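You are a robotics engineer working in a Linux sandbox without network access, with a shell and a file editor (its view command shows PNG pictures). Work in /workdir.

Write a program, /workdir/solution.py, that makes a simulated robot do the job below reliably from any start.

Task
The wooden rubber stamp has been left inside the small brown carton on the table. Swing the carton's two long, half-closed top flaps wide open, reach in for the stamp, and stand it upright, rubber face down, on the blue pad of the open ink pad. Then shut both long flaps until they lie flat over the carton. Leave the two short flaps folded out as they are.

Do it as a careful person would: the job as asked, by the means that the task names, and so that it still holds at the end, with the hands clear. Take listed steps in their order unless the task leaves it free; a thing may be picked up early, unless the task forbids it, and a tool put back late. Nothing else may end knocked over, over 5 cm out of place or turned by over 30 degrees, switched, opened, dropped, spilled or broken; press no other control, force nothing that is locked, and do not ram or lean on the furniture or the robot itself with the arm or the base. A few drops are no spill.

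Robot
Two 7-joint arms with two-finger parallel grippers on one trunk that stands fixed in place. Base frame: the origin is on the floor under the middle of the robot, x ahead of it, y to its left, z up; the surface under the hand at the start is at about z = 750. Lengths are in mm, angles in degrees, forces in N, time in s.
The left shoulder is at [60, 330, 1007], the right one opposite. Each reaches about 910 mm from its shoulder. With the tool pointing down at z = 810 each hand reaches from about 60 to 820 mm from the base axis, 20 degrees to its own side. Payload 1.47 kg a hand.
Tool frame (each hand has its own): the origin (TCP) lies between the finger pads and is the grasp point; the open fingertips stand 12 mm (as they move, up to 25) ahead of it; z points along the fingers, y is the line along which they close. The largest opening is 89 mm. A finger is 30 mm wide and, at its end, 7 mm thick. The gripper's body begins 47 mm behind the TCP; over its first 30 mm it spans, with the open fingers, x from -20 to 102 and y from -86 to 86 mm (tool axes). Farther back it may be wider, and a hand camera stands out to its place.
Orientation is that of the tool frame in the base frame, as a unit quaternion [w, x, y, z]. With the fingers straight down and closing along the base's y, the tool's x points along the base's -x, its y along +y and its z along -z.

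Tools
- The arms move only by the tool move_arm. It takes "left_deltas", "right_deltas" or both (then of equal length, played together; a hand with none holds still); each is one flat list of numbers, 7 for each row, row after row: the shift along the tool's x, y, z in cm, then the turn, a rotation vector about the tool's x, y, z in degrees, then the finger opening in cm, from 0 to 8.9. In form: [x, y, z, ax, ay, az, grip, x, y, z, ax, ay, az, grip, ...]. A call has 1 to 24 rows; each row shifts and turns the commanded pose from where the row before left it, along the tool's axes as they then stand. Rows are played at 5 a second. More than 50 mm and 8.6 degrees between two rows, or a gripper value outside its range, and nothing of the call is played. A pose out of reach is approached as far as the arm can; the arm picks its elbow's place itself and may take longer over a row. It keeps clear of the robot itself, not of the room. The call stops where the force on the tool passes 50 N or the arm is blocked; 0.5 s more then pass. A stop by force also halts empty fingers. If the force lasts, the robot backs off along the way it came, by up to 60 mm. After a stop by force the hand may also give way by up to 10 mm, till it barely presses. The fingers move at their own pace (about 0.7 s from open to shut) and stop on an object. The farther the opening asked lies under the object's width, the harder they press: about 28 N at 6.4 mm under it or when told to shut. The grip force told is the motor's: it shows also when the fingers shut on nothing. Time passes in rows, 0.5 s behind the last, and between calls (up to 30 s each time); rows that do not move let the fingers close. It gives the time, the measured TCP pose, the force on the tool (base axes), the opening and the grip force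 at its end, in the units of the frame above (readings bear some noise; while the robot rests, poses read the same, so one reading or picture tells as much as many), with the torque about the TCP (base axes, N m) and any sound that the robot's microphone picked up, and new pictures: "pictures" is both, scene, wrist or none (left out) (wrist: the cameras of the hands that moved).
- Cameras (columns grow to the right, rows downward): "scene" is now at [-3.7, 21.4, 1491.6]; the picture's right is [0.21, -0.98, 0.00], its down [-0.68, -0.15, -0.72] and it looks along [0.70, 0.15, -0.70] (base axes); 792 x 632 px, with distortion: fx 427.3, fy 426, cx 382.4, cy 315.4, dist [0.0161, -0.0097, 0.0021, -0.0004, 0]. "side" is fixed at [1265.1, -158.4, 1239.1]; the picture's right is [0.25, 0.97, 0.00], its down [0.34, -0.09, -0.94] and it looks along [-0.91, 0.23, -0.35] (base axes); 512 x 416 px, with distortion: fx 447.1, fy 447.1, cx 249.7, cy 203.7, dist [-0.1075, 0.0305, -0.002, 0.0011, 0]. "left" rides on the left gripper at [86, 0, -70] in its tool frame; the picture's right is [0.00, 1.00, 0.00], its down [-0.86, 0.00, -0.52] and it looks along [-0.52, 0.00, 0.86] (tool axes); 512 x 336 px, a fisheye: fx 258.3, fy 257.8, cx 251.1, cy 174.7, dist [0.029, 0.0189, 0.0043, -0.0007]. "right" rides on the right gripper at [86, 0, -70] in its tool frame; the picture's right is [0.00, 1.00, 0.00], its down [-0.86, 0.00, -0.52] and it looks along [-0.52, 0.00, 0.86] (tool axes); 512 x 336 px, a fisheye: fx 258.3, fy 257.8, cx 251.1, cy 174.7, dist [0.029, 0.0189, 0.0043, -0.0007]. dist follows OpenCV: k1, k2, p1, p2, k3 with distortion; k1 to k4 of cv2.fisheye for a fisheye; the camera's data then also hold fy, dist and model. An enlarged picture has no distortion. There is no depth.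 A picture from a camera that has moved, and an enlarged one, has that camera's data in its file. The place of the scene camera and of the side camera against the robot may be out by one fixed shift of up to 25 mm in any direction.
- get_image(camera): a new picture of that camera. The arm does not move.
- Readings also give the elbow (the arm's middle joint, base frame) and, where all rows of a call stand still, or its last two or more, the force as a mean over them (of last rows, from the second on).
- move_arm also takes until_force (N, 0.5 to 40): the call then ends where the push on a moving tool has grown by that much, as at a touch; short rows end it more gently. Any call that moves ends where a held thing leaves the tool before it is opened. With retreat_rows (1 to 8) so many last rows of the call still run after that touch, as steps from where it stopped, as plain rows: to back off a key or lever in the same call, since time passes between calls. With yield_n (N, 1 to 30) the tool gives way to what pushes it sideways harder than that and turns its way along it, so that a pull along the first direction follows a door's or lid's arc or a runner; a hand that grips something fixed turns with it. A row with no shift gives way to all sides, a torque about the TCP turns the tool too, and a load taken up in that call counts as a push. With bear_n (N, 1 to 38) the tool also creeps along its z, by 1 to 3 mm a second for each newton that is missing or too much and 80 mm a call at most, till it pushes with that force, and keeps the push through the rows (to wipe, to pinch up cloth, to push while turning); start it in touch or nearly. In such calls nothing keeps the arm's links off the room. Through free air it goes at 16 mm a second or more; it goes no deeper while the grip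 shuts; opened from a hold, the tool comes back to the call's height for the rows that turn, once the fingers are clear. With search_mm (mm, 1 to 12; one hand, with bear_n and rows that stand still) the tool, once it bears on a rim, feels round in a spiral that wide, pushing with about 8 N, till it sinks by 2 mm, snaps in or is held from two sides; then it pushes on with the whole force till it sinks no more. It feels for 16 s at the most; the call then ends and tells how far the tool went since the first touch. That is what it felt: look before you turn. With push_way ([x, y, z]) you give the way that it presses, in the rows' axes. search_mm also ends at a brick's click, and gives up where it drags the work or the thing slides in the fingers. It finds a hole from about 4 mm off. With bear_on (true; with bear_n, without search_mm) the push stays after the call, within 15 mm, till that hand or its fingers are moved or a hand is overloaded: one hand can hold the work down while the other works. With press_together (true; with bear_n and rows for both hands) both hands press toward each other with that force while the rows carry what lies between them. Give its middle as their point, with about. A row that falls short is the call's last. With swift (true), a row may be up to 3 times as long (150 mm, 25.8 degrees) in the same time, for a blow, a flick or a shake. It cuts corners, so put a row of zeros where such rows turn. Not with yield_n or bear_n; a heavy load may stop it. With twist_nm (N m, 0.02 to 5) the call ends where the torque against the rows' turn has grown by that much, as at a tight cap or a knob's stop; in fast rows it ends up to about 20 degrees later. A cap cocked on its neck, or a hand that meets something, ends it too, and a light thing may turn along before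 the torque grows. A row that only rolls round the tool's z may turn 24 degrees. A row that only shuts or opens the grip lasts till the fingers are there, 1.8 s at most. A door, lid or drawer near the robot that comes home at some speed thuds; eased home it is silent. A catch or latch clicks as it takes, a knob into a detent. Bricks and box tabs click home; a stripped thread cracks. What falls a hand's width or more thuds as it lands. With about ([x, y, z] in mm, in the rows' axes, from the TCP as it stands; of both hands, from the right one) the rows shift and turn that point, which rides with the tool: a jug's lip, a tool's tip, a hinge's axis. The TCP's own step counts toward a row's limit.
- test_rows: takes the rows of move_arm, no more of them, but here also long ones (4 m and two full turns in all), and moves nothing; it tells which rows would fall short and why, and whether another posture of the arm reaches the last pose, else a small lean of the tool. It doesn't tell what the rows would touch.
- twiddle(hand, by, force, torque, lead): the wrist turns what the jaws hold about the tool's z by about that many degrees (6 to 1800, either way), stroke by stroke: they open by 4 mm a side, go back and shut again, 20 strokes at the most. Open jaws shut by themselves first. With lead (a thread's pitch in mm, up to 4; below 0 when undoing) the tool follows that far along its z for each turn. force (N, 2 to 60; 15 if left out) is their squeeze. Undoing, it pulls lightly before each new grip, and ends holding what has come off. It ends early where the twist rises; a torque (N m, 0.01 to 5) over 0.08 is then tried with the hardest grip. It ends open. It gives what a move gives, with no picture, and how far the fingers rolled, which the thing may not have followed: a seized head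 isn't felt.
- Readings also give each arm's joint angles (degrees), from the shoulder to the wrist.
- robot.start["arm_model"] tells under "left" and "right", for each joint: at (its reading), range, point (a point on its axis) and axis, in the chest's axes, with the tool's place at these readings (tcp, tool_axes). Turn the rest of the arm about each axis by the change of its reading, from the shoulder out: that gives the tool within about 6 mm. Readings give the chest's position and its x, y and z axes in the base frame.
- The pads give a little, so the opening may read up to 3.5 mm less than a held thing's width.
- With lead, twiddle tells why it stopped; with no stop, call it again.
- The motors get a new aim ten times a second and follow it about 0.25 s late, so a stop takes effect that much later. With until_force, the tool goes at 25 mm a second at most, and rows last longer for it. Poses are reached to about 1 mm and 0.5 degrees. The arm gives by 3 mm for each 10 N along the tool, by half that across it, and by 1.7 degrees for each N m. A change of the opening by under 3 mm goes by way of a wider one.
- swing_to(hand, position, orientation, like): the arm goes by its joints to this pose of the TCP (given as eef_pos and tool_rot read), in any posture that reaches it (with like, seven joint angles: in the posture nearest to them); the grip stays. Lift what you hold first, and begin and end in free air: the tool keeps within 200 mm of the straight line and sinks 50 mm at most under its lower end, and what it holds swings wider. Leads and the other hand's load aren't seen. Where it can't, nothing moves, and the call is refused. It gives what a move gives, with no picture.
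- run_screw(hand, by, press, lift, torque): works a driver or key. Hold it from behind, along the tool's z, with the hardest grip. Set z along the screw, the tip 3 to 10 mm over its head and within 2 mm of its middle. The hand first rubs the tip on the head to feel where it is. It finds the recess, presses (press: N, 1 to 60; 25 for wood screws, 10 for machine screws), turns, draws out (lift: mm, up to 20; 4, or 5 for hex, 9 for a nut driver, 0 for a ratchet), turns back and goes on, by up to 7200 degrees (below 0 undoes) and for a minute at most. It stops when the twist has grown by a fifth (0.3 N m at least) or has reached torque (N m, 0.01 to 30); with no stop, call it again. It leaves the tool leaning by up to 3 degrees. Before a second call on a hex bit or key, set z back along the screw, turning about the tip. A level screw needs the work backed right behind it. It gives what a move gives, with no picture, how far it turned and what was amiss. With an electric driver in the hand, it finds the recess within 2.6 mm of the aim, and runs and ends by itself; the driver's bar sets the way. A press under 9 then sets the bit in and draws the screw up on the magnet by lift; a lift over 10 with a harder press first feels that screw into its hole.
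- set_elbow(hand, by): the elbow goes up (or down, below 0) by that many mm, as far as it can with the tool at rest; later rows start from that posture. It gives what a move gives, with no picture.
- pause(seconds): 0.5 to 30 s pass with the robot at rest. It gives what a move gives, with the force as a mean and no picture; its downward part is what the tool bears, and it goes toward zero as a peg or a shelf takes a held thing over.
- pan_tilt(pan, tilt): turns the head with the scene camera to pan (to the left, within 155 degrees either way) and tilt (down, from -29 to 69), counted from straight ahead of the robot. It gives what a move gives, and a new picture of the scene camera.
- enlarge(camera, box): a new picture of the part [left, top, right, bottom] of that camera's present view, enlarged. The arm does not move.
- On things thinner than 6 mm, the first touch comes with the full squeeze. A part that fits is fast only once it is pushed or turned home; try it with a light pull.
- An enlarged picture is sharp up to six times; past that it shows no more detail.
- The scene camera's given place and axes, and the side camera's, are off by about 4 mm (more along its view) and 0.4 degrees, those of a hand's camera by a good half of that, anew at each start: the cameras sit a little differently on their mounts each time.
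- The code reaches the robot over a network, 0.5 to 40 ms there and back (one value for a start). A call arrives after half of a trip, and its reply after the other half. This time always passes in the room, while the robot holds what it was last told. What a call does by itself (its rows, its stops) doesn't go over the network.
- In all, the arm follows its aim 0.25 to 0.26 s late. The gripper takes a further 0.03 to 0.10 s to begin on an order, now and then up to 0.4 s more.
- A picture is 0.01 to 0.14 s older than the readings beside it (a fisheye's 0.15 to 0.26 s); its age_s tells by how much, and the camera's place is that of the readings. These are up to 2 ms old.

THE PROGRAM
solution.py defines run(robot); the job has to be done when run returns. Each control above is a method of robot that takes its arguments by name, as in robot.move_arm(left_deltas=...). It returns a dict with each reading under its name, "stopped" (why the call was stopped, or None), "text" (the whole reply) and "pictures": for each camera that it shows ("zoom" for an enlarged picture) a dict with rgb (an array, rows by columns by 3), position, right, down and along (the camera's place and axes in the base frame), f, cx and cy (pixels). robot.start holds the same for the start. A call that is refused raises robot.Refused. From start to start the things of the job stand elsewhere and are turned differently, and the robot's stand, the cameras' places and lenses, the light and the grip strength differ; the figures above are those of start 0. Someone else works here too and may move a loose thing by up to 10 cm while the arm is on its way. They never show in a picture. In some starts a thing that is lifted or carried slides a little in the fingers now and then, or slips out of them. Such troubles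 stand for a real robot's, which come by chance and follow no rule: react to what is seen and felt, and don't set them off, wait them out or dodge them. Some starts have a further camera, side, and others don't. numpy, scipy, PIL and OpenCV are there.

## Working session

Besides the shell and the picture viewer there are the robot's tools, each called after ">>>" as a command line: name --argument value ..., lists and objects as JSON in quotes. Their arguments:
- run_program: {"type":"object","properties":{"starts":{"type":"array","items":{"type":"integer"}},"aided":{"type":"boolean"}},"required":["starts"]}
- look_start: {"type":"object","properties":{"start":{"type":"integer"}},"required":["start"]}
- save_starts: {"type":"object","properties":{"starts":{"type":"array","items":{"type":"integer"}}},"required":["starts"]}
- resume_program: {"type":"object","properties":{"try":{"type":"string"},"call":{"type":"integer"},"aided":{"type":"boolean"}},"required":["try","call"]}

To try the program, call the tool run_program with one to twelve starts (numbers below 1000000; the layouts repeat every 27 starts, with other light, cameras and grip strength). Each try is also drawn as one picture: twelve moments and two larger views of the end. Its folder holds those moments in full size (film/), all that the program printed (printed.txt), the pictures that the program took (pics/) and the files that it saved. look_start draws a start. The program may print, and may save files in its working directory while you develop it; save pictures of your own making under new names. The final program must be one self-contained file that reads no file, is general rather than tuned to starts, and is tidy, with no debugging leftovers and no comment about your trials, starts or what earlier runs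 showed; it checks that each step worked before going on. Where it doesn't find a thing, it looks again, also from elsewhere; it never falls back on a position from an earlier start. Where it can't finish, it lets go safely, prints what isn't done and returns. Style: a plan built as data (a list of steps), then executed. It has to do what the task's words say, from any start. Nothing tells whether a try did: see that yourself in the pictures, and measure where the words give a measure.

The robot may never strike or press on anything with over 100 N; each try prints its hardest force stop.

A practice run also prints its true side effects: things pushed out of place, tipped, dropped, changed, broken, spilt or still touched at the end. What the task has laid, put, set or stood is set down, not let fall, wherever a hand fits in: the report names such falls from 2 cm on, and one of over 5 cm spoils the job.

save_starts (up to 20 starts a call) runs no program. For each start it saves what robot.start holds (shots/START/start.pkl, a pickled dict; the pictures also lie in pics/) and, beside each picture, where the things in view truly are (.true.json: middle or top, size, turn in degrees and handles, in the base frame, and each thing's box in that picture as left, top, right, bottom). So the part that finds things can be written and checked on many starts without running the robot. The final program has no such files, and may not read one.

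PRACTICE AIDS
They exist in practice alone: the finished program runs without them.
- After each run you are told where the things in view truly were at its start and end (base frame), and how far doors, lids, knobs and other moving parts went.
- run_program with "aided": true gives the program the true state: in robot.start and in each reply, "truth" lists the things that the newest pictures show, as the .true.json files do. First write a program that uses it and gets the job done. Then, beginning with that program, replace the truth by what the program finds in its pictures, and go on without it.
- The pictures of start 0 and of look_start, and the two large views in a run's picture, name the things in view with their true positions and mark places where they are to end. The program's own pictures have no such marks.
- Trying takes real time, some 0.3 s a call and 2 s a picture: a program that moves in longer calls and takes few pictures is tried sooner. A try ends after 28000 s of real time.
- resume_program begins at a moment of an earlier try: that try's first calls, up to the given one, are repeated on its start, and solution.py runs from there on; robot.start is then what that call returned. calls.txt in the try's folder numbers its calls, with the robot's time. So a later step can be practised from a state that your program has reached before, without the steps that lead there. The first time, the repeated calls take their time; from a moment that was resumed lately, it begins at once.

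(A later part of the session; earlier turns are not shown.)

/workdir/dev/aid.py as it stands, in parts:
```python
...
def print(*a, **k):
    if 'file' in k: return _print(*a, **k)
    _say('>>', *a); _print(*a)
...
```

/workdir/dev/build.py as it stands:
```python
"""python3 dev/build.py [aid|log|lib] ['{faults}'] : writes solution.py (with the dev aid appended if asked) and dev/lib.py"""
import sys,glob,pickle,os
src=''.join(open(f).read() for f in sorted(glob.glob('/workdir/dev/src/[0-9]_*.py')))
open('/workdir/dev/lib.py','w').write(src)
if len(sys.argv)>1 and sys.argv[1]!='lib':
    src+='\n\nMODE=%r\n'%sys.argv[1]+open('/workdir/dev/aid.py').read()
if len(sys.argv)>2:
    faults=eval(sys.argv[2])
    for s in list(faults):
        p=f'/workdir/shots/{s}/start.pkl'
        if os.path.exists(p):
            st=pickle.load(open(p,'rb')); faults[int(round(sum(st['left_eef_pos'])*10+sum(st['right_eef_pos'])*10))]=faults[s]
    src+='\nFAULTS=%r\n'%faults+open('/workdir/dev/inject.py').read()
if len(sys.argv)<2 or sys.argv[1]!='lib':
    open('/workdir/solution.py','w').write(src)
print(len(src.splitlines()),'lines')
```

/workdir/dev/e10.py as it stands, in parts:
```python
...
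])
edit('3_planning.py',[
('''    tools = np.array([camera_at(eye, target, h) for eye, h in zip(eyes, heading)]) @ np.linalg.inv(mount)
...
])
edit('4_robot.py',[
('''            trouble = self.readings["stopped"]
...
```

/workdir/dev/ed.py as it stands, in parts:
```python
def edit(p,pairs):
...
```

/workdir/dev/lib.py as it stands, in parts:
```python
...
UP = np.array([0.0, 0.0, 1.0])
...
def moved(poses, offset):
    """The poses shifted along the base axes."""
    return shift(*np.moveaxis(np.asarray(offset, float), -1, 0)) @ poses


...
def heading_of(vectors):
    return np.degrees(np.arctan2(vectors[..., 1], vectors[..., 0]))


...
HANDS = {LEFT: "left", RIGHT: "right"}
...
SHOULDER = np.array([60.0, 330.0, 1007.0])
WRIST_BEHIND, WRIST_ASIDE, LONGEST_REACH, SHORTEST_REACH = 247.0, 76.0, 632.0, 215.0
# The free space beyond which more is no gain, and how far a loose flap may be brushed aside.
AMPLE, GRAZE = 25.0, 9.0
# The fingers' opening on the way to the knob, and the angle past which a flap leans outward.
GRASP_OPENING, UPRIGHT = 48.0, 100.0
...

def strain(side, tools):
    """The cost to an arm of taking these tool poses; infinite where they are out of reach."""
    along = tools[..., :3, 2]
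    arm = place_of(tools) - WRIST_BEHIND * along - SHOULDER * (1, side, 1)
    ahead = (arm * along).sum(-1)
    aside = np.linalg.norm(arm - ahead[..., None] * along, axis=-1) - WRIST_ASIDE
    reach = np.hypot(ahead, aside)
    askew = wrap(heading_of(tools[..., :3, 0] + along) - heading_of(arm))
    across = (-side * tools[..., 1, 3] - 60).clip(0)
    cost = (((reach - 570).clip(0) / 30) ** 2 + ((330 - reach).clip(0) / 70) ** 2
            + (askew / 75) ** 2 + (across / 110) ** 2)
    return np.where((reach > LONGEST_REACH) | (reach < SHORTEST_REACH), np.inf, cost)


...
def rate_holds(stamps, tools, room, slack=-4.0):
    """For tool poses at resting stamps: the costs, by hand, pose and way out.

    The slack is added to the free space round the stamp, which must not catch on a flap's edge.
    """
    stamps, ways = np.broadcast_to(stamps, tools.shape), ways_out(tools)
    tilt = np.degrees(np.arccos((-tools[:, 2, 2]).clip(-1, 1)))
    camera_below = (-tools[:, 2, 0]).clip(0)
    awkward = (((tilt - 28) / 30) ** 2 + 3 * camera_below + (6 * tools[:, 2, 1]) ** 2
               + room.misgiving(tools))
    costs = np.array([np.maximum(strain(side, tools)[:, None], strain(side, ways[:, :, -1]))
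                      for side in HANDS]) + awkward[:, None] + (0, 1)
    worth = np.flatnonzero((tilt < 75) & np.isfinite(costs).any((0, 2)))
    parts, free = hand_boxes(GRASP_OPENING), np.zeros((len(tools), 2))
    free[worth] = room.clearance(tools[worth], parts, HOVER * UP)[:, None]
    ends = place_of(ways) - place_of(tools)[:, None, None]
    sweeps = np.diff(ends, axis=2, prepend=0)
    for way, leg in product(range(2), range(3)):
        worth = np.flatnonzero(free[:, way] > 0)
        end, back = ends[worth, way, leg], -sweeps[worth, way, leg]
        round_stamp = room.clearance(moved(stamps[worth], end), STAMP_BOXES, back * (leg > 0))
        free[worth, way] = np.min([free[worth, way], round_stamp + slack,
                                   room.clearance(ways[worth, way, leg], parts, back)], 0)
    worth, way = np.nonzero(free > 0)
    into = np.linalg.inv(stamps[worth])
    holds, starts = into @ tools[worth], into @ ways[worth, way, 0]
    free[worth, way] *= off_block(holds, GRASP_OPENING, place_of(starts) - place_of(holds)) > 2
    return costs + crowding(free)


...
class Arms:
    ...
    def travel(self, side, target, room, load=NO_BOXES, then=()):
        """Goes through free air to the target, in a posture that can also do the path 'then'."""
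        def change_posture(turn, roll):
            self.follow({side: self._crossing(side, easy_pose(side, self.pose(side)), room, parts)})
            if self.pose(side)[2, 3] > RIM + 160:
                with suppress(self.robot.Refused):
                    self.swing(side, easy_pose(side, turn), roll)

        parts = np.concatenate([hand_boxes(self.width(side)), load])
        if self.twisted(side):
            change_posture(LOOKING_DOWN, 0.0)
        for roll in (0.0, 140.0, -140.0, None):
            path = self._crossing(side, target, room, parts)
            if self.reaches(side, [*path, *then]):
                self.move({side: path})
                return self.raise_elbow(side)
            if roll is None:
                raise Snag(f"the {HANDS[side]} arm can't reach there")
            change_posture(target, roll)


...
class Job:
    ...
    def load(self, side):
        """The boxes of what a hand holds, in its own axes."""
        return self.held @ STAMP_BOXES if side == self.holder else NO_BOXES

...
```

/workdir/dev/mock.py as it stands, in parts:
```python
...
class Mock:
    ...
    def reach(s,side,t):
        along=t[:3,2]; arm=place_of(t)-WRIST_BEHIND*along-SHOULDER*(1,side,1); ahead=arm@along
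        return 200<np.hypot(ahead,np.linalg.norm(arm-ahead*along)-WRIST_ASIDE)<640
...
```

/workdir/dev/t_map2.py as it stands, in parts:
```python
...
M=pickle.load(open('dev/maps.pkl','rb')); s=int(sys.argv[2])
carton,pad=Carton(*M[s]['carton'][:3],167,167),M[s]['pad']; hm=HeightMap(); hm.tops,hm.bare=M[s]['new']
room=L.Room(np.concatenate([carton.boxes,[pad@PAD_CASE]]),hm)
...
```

```bash
cd /workdir && sed -n 116,150p runs/031_start9/log.txt | cut -c1-210; echo -----; sed -n 55,100p runs/031_start10/log.txt | cut -c1-200; echo ...; sed -n 230,275p runs/031_start10/log.txt | cut -c1-200
```

```text
  test: left hand would fall short: row 2, 3, 4, 5, 6, 7 (row 2: the arm is stretched; short by 44.0 mm and 11.0 degrees; another posture of the arm reaches the last pose)
  141 320s move_ l [ 559  289 1162] h-3 t49 w30.9 F0.5 J [ -73  -19   57  100 -142  -45  149] e1293  knob[-1.4  0.6  6.4] ax[ 76.  -5. -65.] tilt 3
  142 322s swing l [ 410  115 1161] h-77 t49 w0.1 F0.9 J [  27   -4  -23  103 -131  -72   93] e1303  heard: thud, thud
  test: left hand would fall short: row 2, 3, 4, 5, 6, 7 (row 2: the arm is stretched; short by 79.0 mm and 0.0 degrees; another posture of the arm reaches the last pose)
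  144 323s move_ l [ 410  115 1161] h-77 t49 w0.1 F1.0 J [  27   -4  -23  103 -131  -72   93] e1303 stopped in row 1 (left hand): the held thing left the tool; the commanded pose is now the  heard: thud
  145 327s swing l [ 410  115 1161] h-77 t50 w0.1 F0.8 J [ 17 -32  -5 131  47  65 -80] e1283 
  147 331s move_ l [715 247 919] h-77 t49 w0.1 F0.2 J [   4   39  -16   82   64   73 -114] e1203 
>> stand the stamp on the ink pad: the stamp has slipped out
  149 334s move_ l [686 266 954] h-29 t31 w0.1 F0.3 J [ 30  17 -29 110  42  33 -57] e1273 
  150 335s move_ l [686 266 954] h-30 t30 w89.0 F0.7 J [ 30  17 -29 109  41  33 -57] e1273 
  find_stamp 27 err [457.6 152.1 770. ] [ 17.7  16.  -88.6] q0.19 5.4s
  153 343s move_ l [ 628  246 1003] h0 t43 w89.0 F0.9 J [ 53  -2 -47 131 -37  10  40] e1299 
  find_stamp 28 err [479.8 189.3 763. ] [ -0.5 -54.   -0.2] q0.21 5.0s
  156 350s move_ l [546 274 970] h0 t19 w89.0 F0.7 J [ 61 -14 -52 132 -21  39  23] e1297 
  find_stamp 29 err [128.2 109.7 749. ] [ -0.4 100.9   0.4] q0.18 3.2s
  159 355s move_ l [ 507  274 1026] h0 t30 w89.0 F0.3 J [ 50 -32 -37 141 -41  40  38] e1275 
  find_stamp 30 err [223.3 416.6 770. ] [ 45.  -13.2 -78.2] q0.21 3.4s
  162 360s move_ r [ 522 -195 1096] h2 t32 w88.7 F0.9 J [  8 -23   7 132   6  39  14] e1296 
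  164 363s move_ l [ 520  115 1098] h-2 t32 w89.0 F0.8 J [ 62 -20 -31 125 -25  42  47] e1298 
  fit_carton 31 err (array([-0.1,  0. , -0.2, -0.1,  1.7]), array([600. , -40. ,   0. , 166.1, 166.3]))  1.6s
  168 366s move_ l [ 505  302 1097] h0 t30 w89.0 F0.7 J [ 50 -37 -36 133 -37  52  31] e1265 
  170 368s move_ r [ 501 -300 1095] h0 t31 w88.7 F0.8 J [  3 -30   2 136  -2  43   6] e1285 
  174 371s move_ l [ 416  214 1017] h0 t19 w89.0 F1.0 J [ 53 -39 -26 144 -31  57  44] e1267 
  find_stamp 32 err [ 36.1  53.4 770. ] [87.9 66.5 41.7] q0.19 4.7s
  177 377s move_ l [443 211 954] h0 t5 w89.0 F0.9 J [ 59 -21 -38 137 -18  56  32] e1294 
  find_stamp 33 err [ 18.6 118.2 770. ] [ 36.   -3.2 -82.5] q0.20 4.2s
  180 384s move_ l [ 569  110 1104] h-30 t31 w89.0 F0.8 J [ 73 -12 -47 115  -8  42  -2] e1302 
  find_stamp 34 err [202.1   6.5 890.3] [ 73.8 -36.2 -71.1] q0.20 8.1s
  183 394s move_ l [ 569  113 1222] h-29 t31 w89.0 F0.7 J [ 76  -9 -48  94  -6  62  -3] e1303 
  find_stamp 35 err [454.  120.4 922.8] [128.6 -97.9   9.5] q0.28 8.1s
  186 405s move_ l [ 696  162 1115] h-29 t30 w89.0 F1.4 J [ 55  20 -53  86  33  55 -34] e1271 
  find_stamp 36 err [379.9  89.5 763. ] [-0.5 12.4  0.1] q0.25 5.8s
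  189 412s move_ l [ 655  189 1163] h-30 t42 w89.0 F0.3 J [ 67  -3 -55 105  18  37 -30] e1301 
  find_stamp 37 err [439.  167.2 784. ] [ 82.8 -59.4 -48.1] q0.21 6.6s
  192 422s move_ l [601 241 894] h-89 t70 w89.0 F0.6 J [  22   46  -49  100   89  110 -142] e1184 
-----
INJECT drop at [505 -34 980] h1 t34
>> stand the stamp on the ink pad: injected drop
  76 123s move_ l [472 -16 955] h-29 t31 w0.0 F0.3 J [ 15  -2  26 134 -14  18  23] e1304 
  77 124s move_ l [472 -16 955] h-29 t31 w88.7 F0.6 J [ 15  -2  26 134 -14  18  23] e1304 
  find_stamp 12 err [ 1.7 -0.8 -1. ] [-0.5 -0.1 -0. ] q0.38 5.8s
  80 157s move_ l [437 -48 936] h0 t10 w88.7 F1.2 J [20 22 26 95 -2 73 46] e1262 
  81 158s move_ l [437 -48 936] h0 t10 w47.9 F0.6 J [20 22 26 95 -2 73 46] e1262 
  fit_carton 13 err (array([ 3.6, -1.3, -0.3,  0.9, -1. ]), array([500. , -40. ,   0. , 166.1, 166. ]))  1.7s
  track_stamp 14 err [ 2.  -0.4 -1. ] [-0.5 -0.8 -0. ]  0.6s
  85 166s move_ l [436 -49 830] h0 t10 w47.9 F0.6 J [ 21  29  24 103  -5  58  46] e1238 
  track_stamp 15 err [ 1.9 -0.2 -1. ] [-0.5 -0.8 -0. ]  0.6s
  87 169s move_ l [436 -48 782] h0 t10 w47.9 F1.5 J [ 23  34  23 105  -7  52  47] e1223  knob[-0.4  0.6 12.8] ax[-98.   0.  18.] tilt 89
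  88 171s move_ l [436 -48 783] h0 t10 w31.0 F1.1 J [ 22  34  23 105  -7  52  47] e1223  knob[ 0.5 -0.5 12.7] ax[-98.  -5.  18.] tilt 89
  89 173s move_ l [436 -48 935] h0 t10 w31.0 F0.8 J [21 21 25 96 -1 72 46] e1265  knob[-0.1  0.3 12.9] ax[-99.   0.  13.] tilt 89
  91 176s move_ l [534 229 933] h1 t10 w31.0 F1.3 J [  0  13  13 105  -1  72  13] e1282  knob[-0.1 -0.1 13.2] ax[-98.  -1.  18.] tilt 89
  92 181s move_ l [534 230 828] h0 t10 w31.0 F1.1 J [ -3  21  15 113  -3  57  14] e1262  knob[ 0.1 -0.3 13.2] ax[-98.  -1.  18.] tilt 89
  fit_held_stamp 16 err [ 1.  -0.8 -3. ] [-2.6 -0.6  0.3]  1.2s
  94 184s move_ l [535 230 795] h1 t8 w31.0 F1.0 J [ -2  24  14 116  -5  50  16] e1255  knob[ 0.6  0.5 12.9] ax[-99.  -2.  15.] tilt 91
  95 186s move_ l [535 228 778] h1 t8 w31.0 F0.5 J [ -1  26  14 116  -6  48  17] e1248 stopped in row 8 (left hand): the force on the tool changed by as much as was asked; the c knob[ 0.7  0.3 12.4] a
  96 188s move_ l [535 228 778] h1 t8 w52.1 F0.7 J [ -1  26  14 116  -6  48  17] e1248  knob[ 0.7  0.3 12.4] ax[-99.  -2.  10.] tilt 89
  97 190s move_ l [534 230 934] h1 t10 w52.1 F0.9 J [ -3  13  15 106  -1  72  14] e1285 
  99 193s move_ l [563 228 954] h0 t19 w52.1 F1.1 J [ -2  -3  15 128  -6  35  16] e1307 
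  100 194s move_ l [563 228 954] h0 t19 w88.8 F0.5 J [ -2  -3  15 128  -6  35  16] e1307 
  find_stamp 17 err [1.5 0.3 1.8] [ 2.4 -0.2 -0. ] q0.46 4.7s
  fit_pad 18 err [-3.1 -2.4  0. ] [0.  0.  0.7]  0.4s
  103 227s move_ l [530 230 930] h0 t59 w88.8 F0.5 J [-78 -49  82 159 -34 -44  70] e1205 
  104 228s move_ l [530 230 930] h0 t59 w48.0 F1.3 J [-78 -49  82 159 -34 -44  70] e1205 
  track_stamp 19 err [1.4 0.4 1.8] [ 2.4 -0.2 -0. ]  0.6s
  106 234s move_ l [531 228 823] h0 t59 w48.0 F0.5 J [-93 -68 110 156 -11 -58  73] e1102 
  track_stamp 20 err [1.5 0.8 1.8] [ 2.4 -0.2 -0. ]  0.5s
  108 237s move_ l [529 229 779] h0 t59 w48.0 F0.5 J [-96 -76 118 154  -3 -61  76] e1056  knob[-9.   1.  10.9] ax[-46.   0. -89.] tilt 89
  109 238s move_ l [529 229 779] h0 t59 w30.9 F1.1 J [-96 -76 118 154  -3 -61  76] e1056  knob[-9.2  0.2 10.9] ax[-46.   0. -89.] tilt 89
  110 241s move_ l [532 228 930] h0 t59 w30.9 F0.5 J [-78 -49  82 158 -34 -44  70] e1203  knob[-9.2 -0.3 11.4] ax[-51.  -5. -86.] tilt 89
  111 244s move_ l [ 581  300 1195] h0 t59 w30.9 F1.1 J [ -82  -28   54  104 -119  -44  133] e1281  knob[-8.5  0.2 11.2] ax[-46.   1. -89.] tilt 89
  REFUSED swing_to it found no way there; nothing moved
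  test: left hand would fall short: row 2, 3, 4, 5, 6, 7 (row 2: the arm is stretched; short by 71.0 mm and 42.0 degrees; another posture of the arm reaches the last pose)
  113 245s move_ l [ 582  297 1193] h0 t59 w30.9 F1.0 J [ -82  -28   55  104 -119  -44  134] e1281  knob[-9.1  0.3 10.7] ax[-47.   1. -88.] tilt 89
  REFUSED swing_to it found no way there; nothing moved
  test: left hand would fall short: row 2, 3, 4, 5, 6, 7 (row 2: the arm is stretched; short by 70.0 mm and 42.0 degrees; another posture of the arm reaches the last pose)
  115 246s move_ l [ 583  298 1193] h0 t59 w30.9 F1.0 J [ -82  -28   55  104 -119  -44  134] e1280  knob[-9.1  0.2 10.9] ax[-47.   1. -88.] tilt 89
  REFUSED swing_to it found no way there; nothing moved
  test: left hand would fall short: row 2, 3, 4, 5, 6, 7 (row 2: the arm is stretched; short by 70.0 mm and 42.0 degrees; another posture of the arm reaches the last pose)
  117 248s move_ l [ 582  298 1194] h0 t59 w30.9 F0.2 J [ -82  -28   55  104 -119  -44  134] e1278  knob[-9.   0.2 10.7] ax[-47.   1. -88.] tilt 89
  REFUSED swing_to it found no way there; nothing moved
  test: left hand would fall short: row 2, 3, 4, 5, 6, 7 (row 2: the arm is stretched; short by 71.0 mm and 42.0 degrees; another posture of the arm reaches the last pose)
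>> stand the stamp on the ink pad: the left arm can't reach there
...
  229 365s move_ l [ 497  299 1109] h0 t30 w30.1 F0.7 J [ -89  -27   65  101 -141  -63  151] e1277  knob[-9.3 -0.1  9.1] ax[-17. -24. -96.] tilt 45
  REFUSED swing_to it found no way there; nothing moved
  231 368s move_ l [710 225 949] h0 t30 w29.6 F0.3 J [-144  -59  109   58 -116  -62  161] e1140  knob[-10.4   0.2   8. ] ax[-13. -25. -96.] tilt 43
  232 369s set_e l [710 225 949] h0 t30 w29.6 F0.5 J [-144  -59  110   58 -117  -62  162] e1139  knob[-10.3   0.2   7.8] ax[-13. -25. -96.] tilt 43
  fit_pad 34 err None  0.3s
  234 372s move_ l [ 494  301 1107] h0 t31 w29.6 F0.9 J [ -88  -28   64  102 -140  -63  149] e1277  knob[-10.   -0.4   8.3] ax[-12. -30. -95.] tilt 43
  REFUSED swing_to it found no way there; nothing moved
  236 375s move_ l [659 226 997] h0 t42 w29.6 F0.7 J [-119  -37  104   95 -120  -39  147] e1234  knob[-10.6  -0.2   8.2] ax[-14. -29. -95.] tilt 54
  fit_pad 35 err None  0.4s
  239 377s move_ r [ 504 -297 1095] h0 t31 w88.6 F0.7 J [  5 -29   0 136  -4  43   8] e1285 
  240 380s move_ l [ 539  299 1139] h0 t42 w29.6 F1.1 J [ -85  -26   62  101 -136  -54  148] e1283  knob[-10.   -0.1   8. ] ax[-14. -30. -94.] tilt 53
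  REFUSED swing_to it found no way there; nothing moved
  242 381s move_ l [ 502  302 1097] h0 t31 w29.6 F0.4 J [ -89  -26   67  102 -142  -61  151] e1279  knob[-10.7   0.2   8.6] ax[-16. -31. -94.] tilt 43
  245 383s move_ l [ 498  298 1108] h0 t31 w29.6 F1.0 J [ -88  -26   66  101 -142  -63  151] e1279  knob[-10.   -0.5   8.3] ax[-12. -30. -95.] tilt 43
  REFUSED swing_to it found no way there; nothing moved
  247 386s move_ l [702 227 948] h0 t31 w29.6 F0.9 J [-141  -57  111   63 -118  -60  160] e1152  knob[-10.   -0.4   8.1] ax[-12. -29. -95.] tilt 43
  fit_pad 36 err None  0.4s
  fit_pad 37 err None  0.3s
  249 390s move_ l [ 500  299 1108] h0 t31 w29.6 F1.2 J [ -90  -27   66  101 -140  -63  150] e1277  knob[-9.9 -0.4  8.2] ax[-12. -30. -95.] tilt 43
  REFUSED swing_to it found no way there; nothing moved
  251 392s move_ l [650 228 997] h0 t43 w29.6 F1.1 J [-117  -35  103   97 -121  -38  146] e1240  knob[-10.    0.1   7.6] ax[-14. -29. -95.] tilt 53
  fit_pad 38 err None  0.3s
  254 395s move_ r [ 562 -160 1092] h0 t30 w88.6 F0.6 J [  5 -12  16 120 -11  43  28] e1301 
  255 397s move_ l [ 539  298 1142] h0 t43 w29.6 F1.1 J [ -86  -26   62  100 -136  -54  148] e1284  knob[-10.4   0.1   8.3] ax[-14. -29. -95.] tilt 53
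  REFUSED swing_to it found no way there; nothing moved
  257 399s move_ l [ 563  160 1095] h0 t30 w0.2 F1.5 J [-108  -43   86   78 -130  -71  167] e1223 stopped in row 7 (left hand): the held thing left the tool; the commanded pose is now the  heard: thud
>> stand the stamp on the ink pad: stopped in row 7 (left hand): the held thing left the tool; the commanded pose is now the measured one
  258 401s move_ l [ 497  301 1108] h0 t30 w0.2 F1.3 J [ -90  -28   65  102 -139  -64  149] e1272 
  259 405s swing l [ 497  300 1108] h0 t30 w0.2 F0.8 J [ 11 -31  -5 134  -8  46  10] e1284 
  261 408s move_ l [525 160 957] h0 t31 w0.2 F0.5 J [  6 -10  16 140 -24  22  42] e1306 
  262 409s move_ l [525 160 957] h0 t31 w89.0 F0.6 J [  6 -10  16 141 -24  22  42] e1305 
  find_stamp 39 err [159.5 202.5   5.8] [ 67.1   1.1 -25.7] q0.21 5.0s
  265 416s move_ l [610 158 954] h0 t6 w89.0 F0.7 J [  6  17  13 100  -6  58  22] e1272 
  find_stamp 40 err [386.9 190.6 -19.4] [-36.3  -7.9 -75.5] q0.20 4.6s
  268 423s move_ l [563 226 956] h0 t19 w89.0 F1.0 J [  3  -3  10 128  -7  36  18] e1303 
  find_stamp 41 err [387.7 189.  -19.4] [-40.6 -13.3 -73.5] q0.19 4.7s
  271 430s move_ l [ 524  228 1072] h0 t31 w89.0 F0.4 J [  4 -22  10 134  -5  38  17] e1298 
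  find_stamp 42 err [150.4 195.9   1.6] [ 80.7   3.9 -25.2] q0.25 4.5s
  274 437s move_ l [429 197 963] h0 t19 w89.0 F0.7 J [  8 -28  14 150  -1  40  23] e1292 
  find_stamp 43 err [112.1 170.1 -34.4] [-58.1  96.5 -32. ] q0.16 3.4s
  277 442s move_ l [ 454  194 1082] h0 t19 w89.0 F0.9 J [  8 -27  12 129  -1  59  20] e1292 
  find_stamp 44 err [205.4 229.7 -19.4] [ -9.8  23.1 -83.5] q0.17 4.3s
  280 449s move_ r [ 425 -198 1096] h2 t32 w88.6 F0.6 J [ 13 -43   6 145   5  45  19] e1256 
  282 450s move_ l [ 426  113 1098] h-2 t32 w89.0 F1.0 J [ 12 -36  18 138   6  44  30] e1272 
  fit_carton 45 err (array([ 3.2,  2.3, -0.2,  0.9, -1. ]), array([500. , -40. ,   0. , 166.1, 166. ]))  1.7s
  286 454s move_ l [ 502  299 1096] h0 t31 w89.0 F0.8 J [  4 -30   1 136  -3  43   7] e1285 
```

```bash
cd /workdir && cat dev/kin.py | head -60; python3 - <<'E'
import pickle,numpy as np
np.set_printoptions(precision=1,suppress=True,linewidth=200)
s=pickle.load(open('/workdir/shots/0/start.pkl','rb'))
m=s['arm_model']['left']
for k,v in m.items():
    if isinstance(v,list) and isinstance(v[0],dict):
        for j in v: print(j)
    else: print(k,v)
E
grep -c "REFUSED swing" runs/0[23]*/log.txt | grep -v ":0"
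```

```text
import pickle,numpy as np
from scipy.spatial.transform import Rotation as Rot
np.set_printoptions(precision=1,suppress=True)
d=pickle.load(open('shots/0/start.pkl','rb'))
def fk(m,q):
    R=np.eye(3);t=np.zeros(3);pts=[];axs=[]
    for a,p,dq in zip(m['axis'],m['point'],np.array(q)-m['at']):
        a=np.array(a)/np.linalg.norm(a);p=np.array(p)
        pts.append(R@p+t);axs.append(R@a)
        Q=Rot.from_rotvec(a*dq,degrees=True).as_matrix()
        t=t+R@(p-Q@p);R=R@Q
    return R@m['tcp']+t,R@np.array(m['tool_axes']).T,np.array(pts),np.array(axs)
for h in('left','right'):
    m=d['arm_model'][h]
    p,R,pts,axs=fk(m,[0]*7); print(h,p,R,pts,axs,sep='\n')
    for q4 in (0,10,20,25,30,40,60,90,120,150,170,180):
        p,R,pts,axs=fk(m,[0,0,0,q4,0,0,0]); print(q4,round(np.linalg.norm(pts[4]-pts[0]),1),end='; ')
at [52.79, -19.92, -15.17, 108.31, -5.14, 90.97, -141.61]
range [[-175.0, 175.0], [-116.0, 118.0], [-175.0, 175.0], [-3.0, 181.0], [-175.0, 175.0], [-95.0, 178.0], [-175.0, 175.0]]
point [[60.0, 330.0, 0.0], [60.0, 330.0, 0.0], [-0.4, 409.5, 275.5], [39.4, 379.9, 292.7], [311.0, 173.4, 375.7], [311.0, 173.4, 375.7], [370.6, 126.2, 278.7]]
axis [[0.0, 0.0, -1.0], [0.7964, 0.6047, 0.0], [0.206, -0.2714, -0.9402], [0.6198, 0.7797, -0.0892], [-0.7836, 0.621, -0.0168], [0.6211, 0.7837, 0.0004], [-0.0002, -0.0004, 1.0]]
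slides [False, False, False, False, False, False, False]
tcp [370.7, 126.3, 128.9]
tool_axes [[-1.0, 0.0001, -0.0002], [0.0001, 1.0, 0.0004], [0.0002, 0.0004, -1.0]]
runs/020_start2/log.txt:10
runs/031_start10/log.txt:44
runs/031_start9/log.txt:2
```

```bash
cd /workdir && python3 - <<'E'
import glob,re,numpy as np
for f in sorted(glob.glob('runs/02[6-9]*/log.txt')+glob.glob('runs/03*/log.txt')):
    txt=open(f).read(); inj='INJECT' in txt
    s=int(re.findall(r'start(\d+)',f)[0])
    rows=[]
    for l in txt.splitlines():
        m=re.match(r'\s+(\d+) \d+s (\w+) ([lr]) \[(.*?)\] h(-?\d+) t(\d+) w([\d.]+) F[\d.]+ J \[(.*?)\] e(\d+)',l)
        if m and int(m[1])>2: rows.append((int(m[1]),m[3],np.array(m[4].split(),int),int(m[5]),int(m[6]),float(m[7]),np.array(m[8].split(),int),'knob' in l))
    held=[r for r in rows if r[7]]
    if not held or inj: continue
    tw=[r for r in held if abs(r[6][2])>60 or abs(r[6][4])>90 or r[6][5]<5]
    r=min(held,key=lambda r:r[6][5])
    if tw or r[6][5]<12: print(f.split('/')[1],'L%d'%(s%27),'twisted',len(tw),'| minJ6',r[2],'h%d t%d'%r[3:5],r[6], '|', tw and (tw[0][2],tw[0][3:5],tw[0][6]))
E
```

```text
026_start36 L9 twisted 3 | minJ6 [554 271 809] h-14 t49 [ 139  -35 -132  153    9  -47  -34] | (array([554, 271, 809]), (-14, 49), array([ 139,  -35, -132,  153,    9,  -47,  -34]))
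026_start42 L15 twisted 2 | minJ6 [588 224 962] h-44 t40 [ 57  -2 -50 131  53  27 -82] | (array([589, 222, 811]), (-44, 39), array([  50,   25,  -44,  128,   99,   37, -118]))
026_start43 L16 twisted 12 | minJ6 [586 259 812] h0 t29 [ 23  18 -20 137 -38  -4  45] | (array([587, 259, 860]), (0, 29), array([ 11,   9,  -6, 138, -28,   4,  33]))
027_start1084 L4 twisted 0 | minJ6 [623 217 826] h6 t29 [ 16  21  -8 126 -43   6  59] | []
027_start1087 L7 twisted 3 | minJ6 [603 154 828] h-25 t29 [  4  20  14 130  12   1 -20] | (array([601, 155, 844]), (-25, 29), array([  3,  17,  16, 131,  13,   3, -21]))
027_start1088 L8 twisted 3 | minJ6 [701 382 828] h0 t34 [-11  30   7 118   2  -2  -9] | (array([701, 382, 844]), (0, 34), array([-12,  28,   8, 118,   2,   0, -10]))
028_start1093 L13 twisted 0 | minJ6 [662 296 826] h2 t28 [  5  24  -3 122 -14   5  19] | []
028_start1098 L18 twisted 4 | minJ6 [470 109 825] h-30 t29 [ 14   6  20 152  26  -8 -24] | (array([471, 107, 873]), (-31, 29), array([ 23,  -3,   7, 152,  15,   2, -16]))
029_start1104 L24 twisted 4 | minJ6 [483 167 840] h-9 t28 [ -5   1  19 148 -62   3  66] | (array([485, 166, 874]), (-9, 30), array([  0,  -6,  17, 152, -37,   4,  45]))
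030_start15 L15 twisted 3 | minJ6 [587 214 810] h34 t40 [-103  -37  120  132  -27    8   90] | (array([587, 214, 810]), (34, 40), array([-103,  -37,  120,  132,  -27,    8,   90]))
```

```bash
cd /workdir && export OMP_NUM_THREADS=1 OPENBLAS_NUM_THREADS=1 && cp dev/lib.py dev/lib_old.py && cat dev/t_routes2.py && cd dev && python3 - <<'E'
from ed import edit
edit('3_planning.py',[
('''WRIST_BEHIND, WRIST_ASIDE, LONGEST_REACH, SHORTEST_REACH = 247.0, 76.0, 632.0, 215.0
''','''WRIST_BEHIND, WRIST_ASIDE, LONGEST_REACH, SHORTEST_REACH = 247.0, 76.0, 632.0, 215.0
# The lengths of upper arm and forearm, and the angle by which the forearm is cranked.
UPPER_ARM, FOREARM, CRANK = 298.0, 351.0, 13.0
'''),
(('def strain(','    along = tools'),'''def strain(side, tools, laden=False):
    """The cost to an arm of taking these tool poses; infinite where they are out of reach.

    A wrist that is bent back may flip over, which is hard to undo with a laden hand.
    """
'''),
('''    cost = (((reach - 570).clip(0) / 30) ** 2 + ((330 - reach).clip(0) / 70) ** 2
            + (askew / 75) ** 2 + (across / 110) ** 2)
''','''    cosine = ((reach ** 2 + FOREARM ** 2 - UPPER_ARM ** 2) / (2 * reach * FOREARM)).clip(-1, 1)
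    bent_back = (np.degrees(np.arccos(cosine) - np.arctan2(aside, ahead)) + CRANK).clip(0)
    cost = (((reach - 570).clip(0) / 30) ** 2 + ((330 - reach).clip(0) / 70) ** 2
            + (askew / 75) ** 2 + (across / 110) ** 2 + laden * (bent_back / 6) ** 2)
'''),
('''    costs = np.array([np.maximum(strain(side, tools)[:, None], strain(side, ways[:, :, -1]))
                      for side in HANDS]) + awkward[:, None] + (0, 1)
''','''    costs = np.array([np.maximum(strain(side, tools, laden=True)[:, None],
                                 strain(side, ways[:, :, -1], laden=True))
                      for side in HANDS]) + awkward[:, None] + (0, 1)
''')])
edit('4_robot.py',[('''            if roll is None:
''','''            if roll is None:
                self.bumps += (target,)
''')])
E
cd .. && python3 dev/build.py lib
```

```text
import sys,pickle,time
sys.path.insert(0,'/workdir/dev')
import lib,lib_old
from lib import *
M=pickle.load(open('dev/maps.pkl','rb'))
def desc(t):
    a=t[:3,2]; return 'h%d t%d%s'%(heading_of(t[:3,0]+a),np.degrees(np.arccos(-a[2])),'' if t[2,0]>=0 else 'b')
for s in list(map(int,sys.argv[2:])) or sorted(M):
  for var in sys.argv[1].split(','):
    L=lib_old if var=='old' else lib
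    carton,pad=Carton(*M[s]['carton'][:3],167,167),M[s]['pad']; hm=L.HeightMap(); hm.tops,hm.bare=M[s]['old' if var=='old' else 'new']
    if var=='fat': hm.tops=ndimage.grey_dilation(hm.tops,3)
    dx,dy=carton.x-650,carton.y+90
    stacks=np.array([box((368+dx,531+dx),(390+dy,515+dy),(750,912)),box((649+dx,800+dx),(520+dy,630+dy),(750,951))])
    flat=L.HeightMap(); flat.tops=np.zeros_like(flat.tops); lib.AMPLE=99; far=lib.Room(stacks,flat)
    def free(tool,way):
        lib.AMPLE=99; r=far.clearance(subdivide([tool,*way],10,5),hand_boxes(48)).min(); lib.AMPLE=25.; return '%.0f'%r
    lib.AMPLE=25.
    room=L.Room(np.concatenate([carton.boxes,[pad@PAD_CASE]]),hm)
    t=time.time(); route=L.Route(pad,hm.free_spots(carton,pad),room); stamp=carton.frame@shift(0,0,4)@spin("z",-90); out=[]
    for k in range(4):
        side,tool,way=route.take(stamp); out.append('take %s %s w%d %s'%(HANDS[side][0],desc(tool),np.linalg.norm(way[0,:2,3]-tool[:2,3])>5,free(tool,way)))
        held=np.linalg.inv(tool)@stamp; stamp,way=route.put(side,held); tool=moved(stamp,4*UP)@np.linalg.inv(held)
        out.append('put %s %s w%d %s'%(stamp[:2,3].round().astype(int),desc(tool),np.linalg.norm(way[0,:2,3]-tool[:2,3])>5,free(tool,way)))
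        if stamp[2,3]>760 and stamp[2,2]>.9 and within(pad,place_of(stamp)[None],PAD_HALF).all(): break
    print(s,var,'%.0fs'%(time.time()-t),' | '.join(out),flush=True)
1827 lines
```

```bash
cd /workdir && export OMP_NUM_THREADS=1 OPENBLAS_NUM_THREADS=1 && python3 - <<'E'
s=open('dev/t_routes2.py').read()
s=s.replace("M[s]['old' if var=='old' else 'new']","M[s]['new']")
s=s.replace("    a=t[:3,2]; return 'h%d t%d%s'%(heading_of(t[:3,0]+a),np.degrees(np.arccos(-a[2])),'' if t[2,0]>=0 else 'b')",
"""    a=t[:3,2]; b=[6*np.sqrt(strain(1,x[None],True)-strain(1,x[None]))[0] for x in (t,moved(t,150*UP))]
    return 'h%d t%d%s B%.0f'%(heading_of(t[:3,0]+a),np.degrees(np.arccos(-a[2])),'' if t[2,0]>=0 else 'b',np.nan_to_num(max(b)))""")
open('dev/t_routes2.py','w').write(s)
E
(python3 dev/t_routes2.py old,new $(seq 0 2 26) > /tmp/r0.txt 2>/dev/null & python3 dev/t_routes2.py old,new $(seq 1 2 26) > /tmp/r1.txt 2>/dev/null; wait); cat /tmp/r0.txt /tmp/r1.txt | sort -n -s -k1,1 | python3 -c "
import sys
L=sys.stdin.read().splitlines()
for a,b in zip(L[::2],L[1::2]):
    if a.split()[3:]!=b.split()[3:]: print(a); print(b)
    else: print(a.split()[0],'same',' '.join(a.split()[3:]))
"
```

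```text
0 same take l h0 t29 B0 w0 99 | put [663 356] h-79 t29 B0 w0 29
1 same take l h0 t29 B0 w0 99 | put [680 250] h-28 t29 B0 w0 99
2 same take l h0 t14 B0 w0 99 | put [511 247] h-27 t15 B0 w0 64
3 same take l h-90 t14 B0 w0 99 | put [736 177] h-74 t15 B0 w1 99
4 same take l h0 t29 B0 w0 99 | put [623 218] h7 t29 B0 w0 99
5 same take l h0 t29 B0 w0 99 | put [612 367] h51 t29 B0 w0 39
6 same take l h0 t29 B0 w0 99 | put [682 198] h-89 t29 B0 w0 96
7 same take l h0 t29 B0 w0 99 | put [602 154] h-27 t29 B1 w0 99
8 same take l h0 t29 B0 w0 99 | put [708 381] h0 t29 B0 w0 64
9 old 43s take l h0 t29 B0 w0 99 | put [560 270] h44 t29 B0 w0 99 | take l h-5 t50 B48 w0 90 | put [742 135] h-78 t50 B0 w1 83
9 new 43s take l h0 t29 B0 w0 99 | put [560 270] h-45 t29 B0 w0 58 | take l h-95 t50 B0 w0 41 | put [742 135] h-78 t50 B0 w1 83
10 same take l h0 t29 B0 w0 99 | put [741 229] h35 t29 B0 w0 99
11 same take l h0 t29 B0 w0 99 | put [637 339] h-33 t29 B0 w0 50
12 same take l h0 t29 B0 w0 99 | put [581 238] h-71 t29 B0 w0 92
13 same take l h0 t29 B0 w0 99 | put [662 301] h0 t29 B0 w0 38
14 same take l h0 t29 B0 w0 99 | put [576 206] h66 t29 B0 w0 99
15 same take l h0 t29 B0 w0 99 | put [590 220] h-45 t29 B0 w0 55 | take l h35 t40 B0 w0 99 | put [633 96] h-95 t40 B0 w1 74
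16 old 44s take l h0 t29 B0 w0 99 | put [590 260] h0 t29 B6 w0 57 | take l h19 t50 B24 w0 71 | put [585  77] h-89 t50 B0 w1 36
16 new 44s take r h0 t29 B0 w0 99 | put [390 -20] h0 t29 B0 w0 99 | take l h19 t50 B0 w0 99 | put [585  77] h-89 t50 B0 w1 36
17 same take l h0 t29 B0 w0 99 | put [639 144] h-81 t29 B0 w0 99
18 old 11s take l h0 t29 B0 w0 99 | put [475 106] h-32 t29 B8 w0 99
18 new 11s take r h0 t29 B0 w0 99 | put [475 106] h-32 t29 B8 w0 99
19 same take l h0 t29 B0 w0 99 | put [601 321] h117 t29 B0 w0 32
20 same take l h-60 t14 B0 w0 99 | put [773 171] h0 t15 B0 w1 99
21 same take l h-90 t14 B0 w0 99 | put [682 162] h-86 t15 B0 w1 99
22 same take l h0 t29 B0 w0 99 | put [556 187] h-92 t29 B0 w0 87
23 same take l h0 t29 B0 w0 99 | put [606 274] h73 t29 B0 w0 86
24 old 12s take l h0 t29 B0 w0 99 | put [484 165] h-9 t29 B7 w0 94
24 new 12s take r h0 t29 B0 w0 99 | put [484 165] h-9 t29 B7 w0 94
25 same take r h0 t29 B0 w0 99 | put [424 100] h-3 t29 B1 w0 99
26 same take l h0 t29 B0 w0 99 | put [658 192] h-73 t29 B0 w0 99
```

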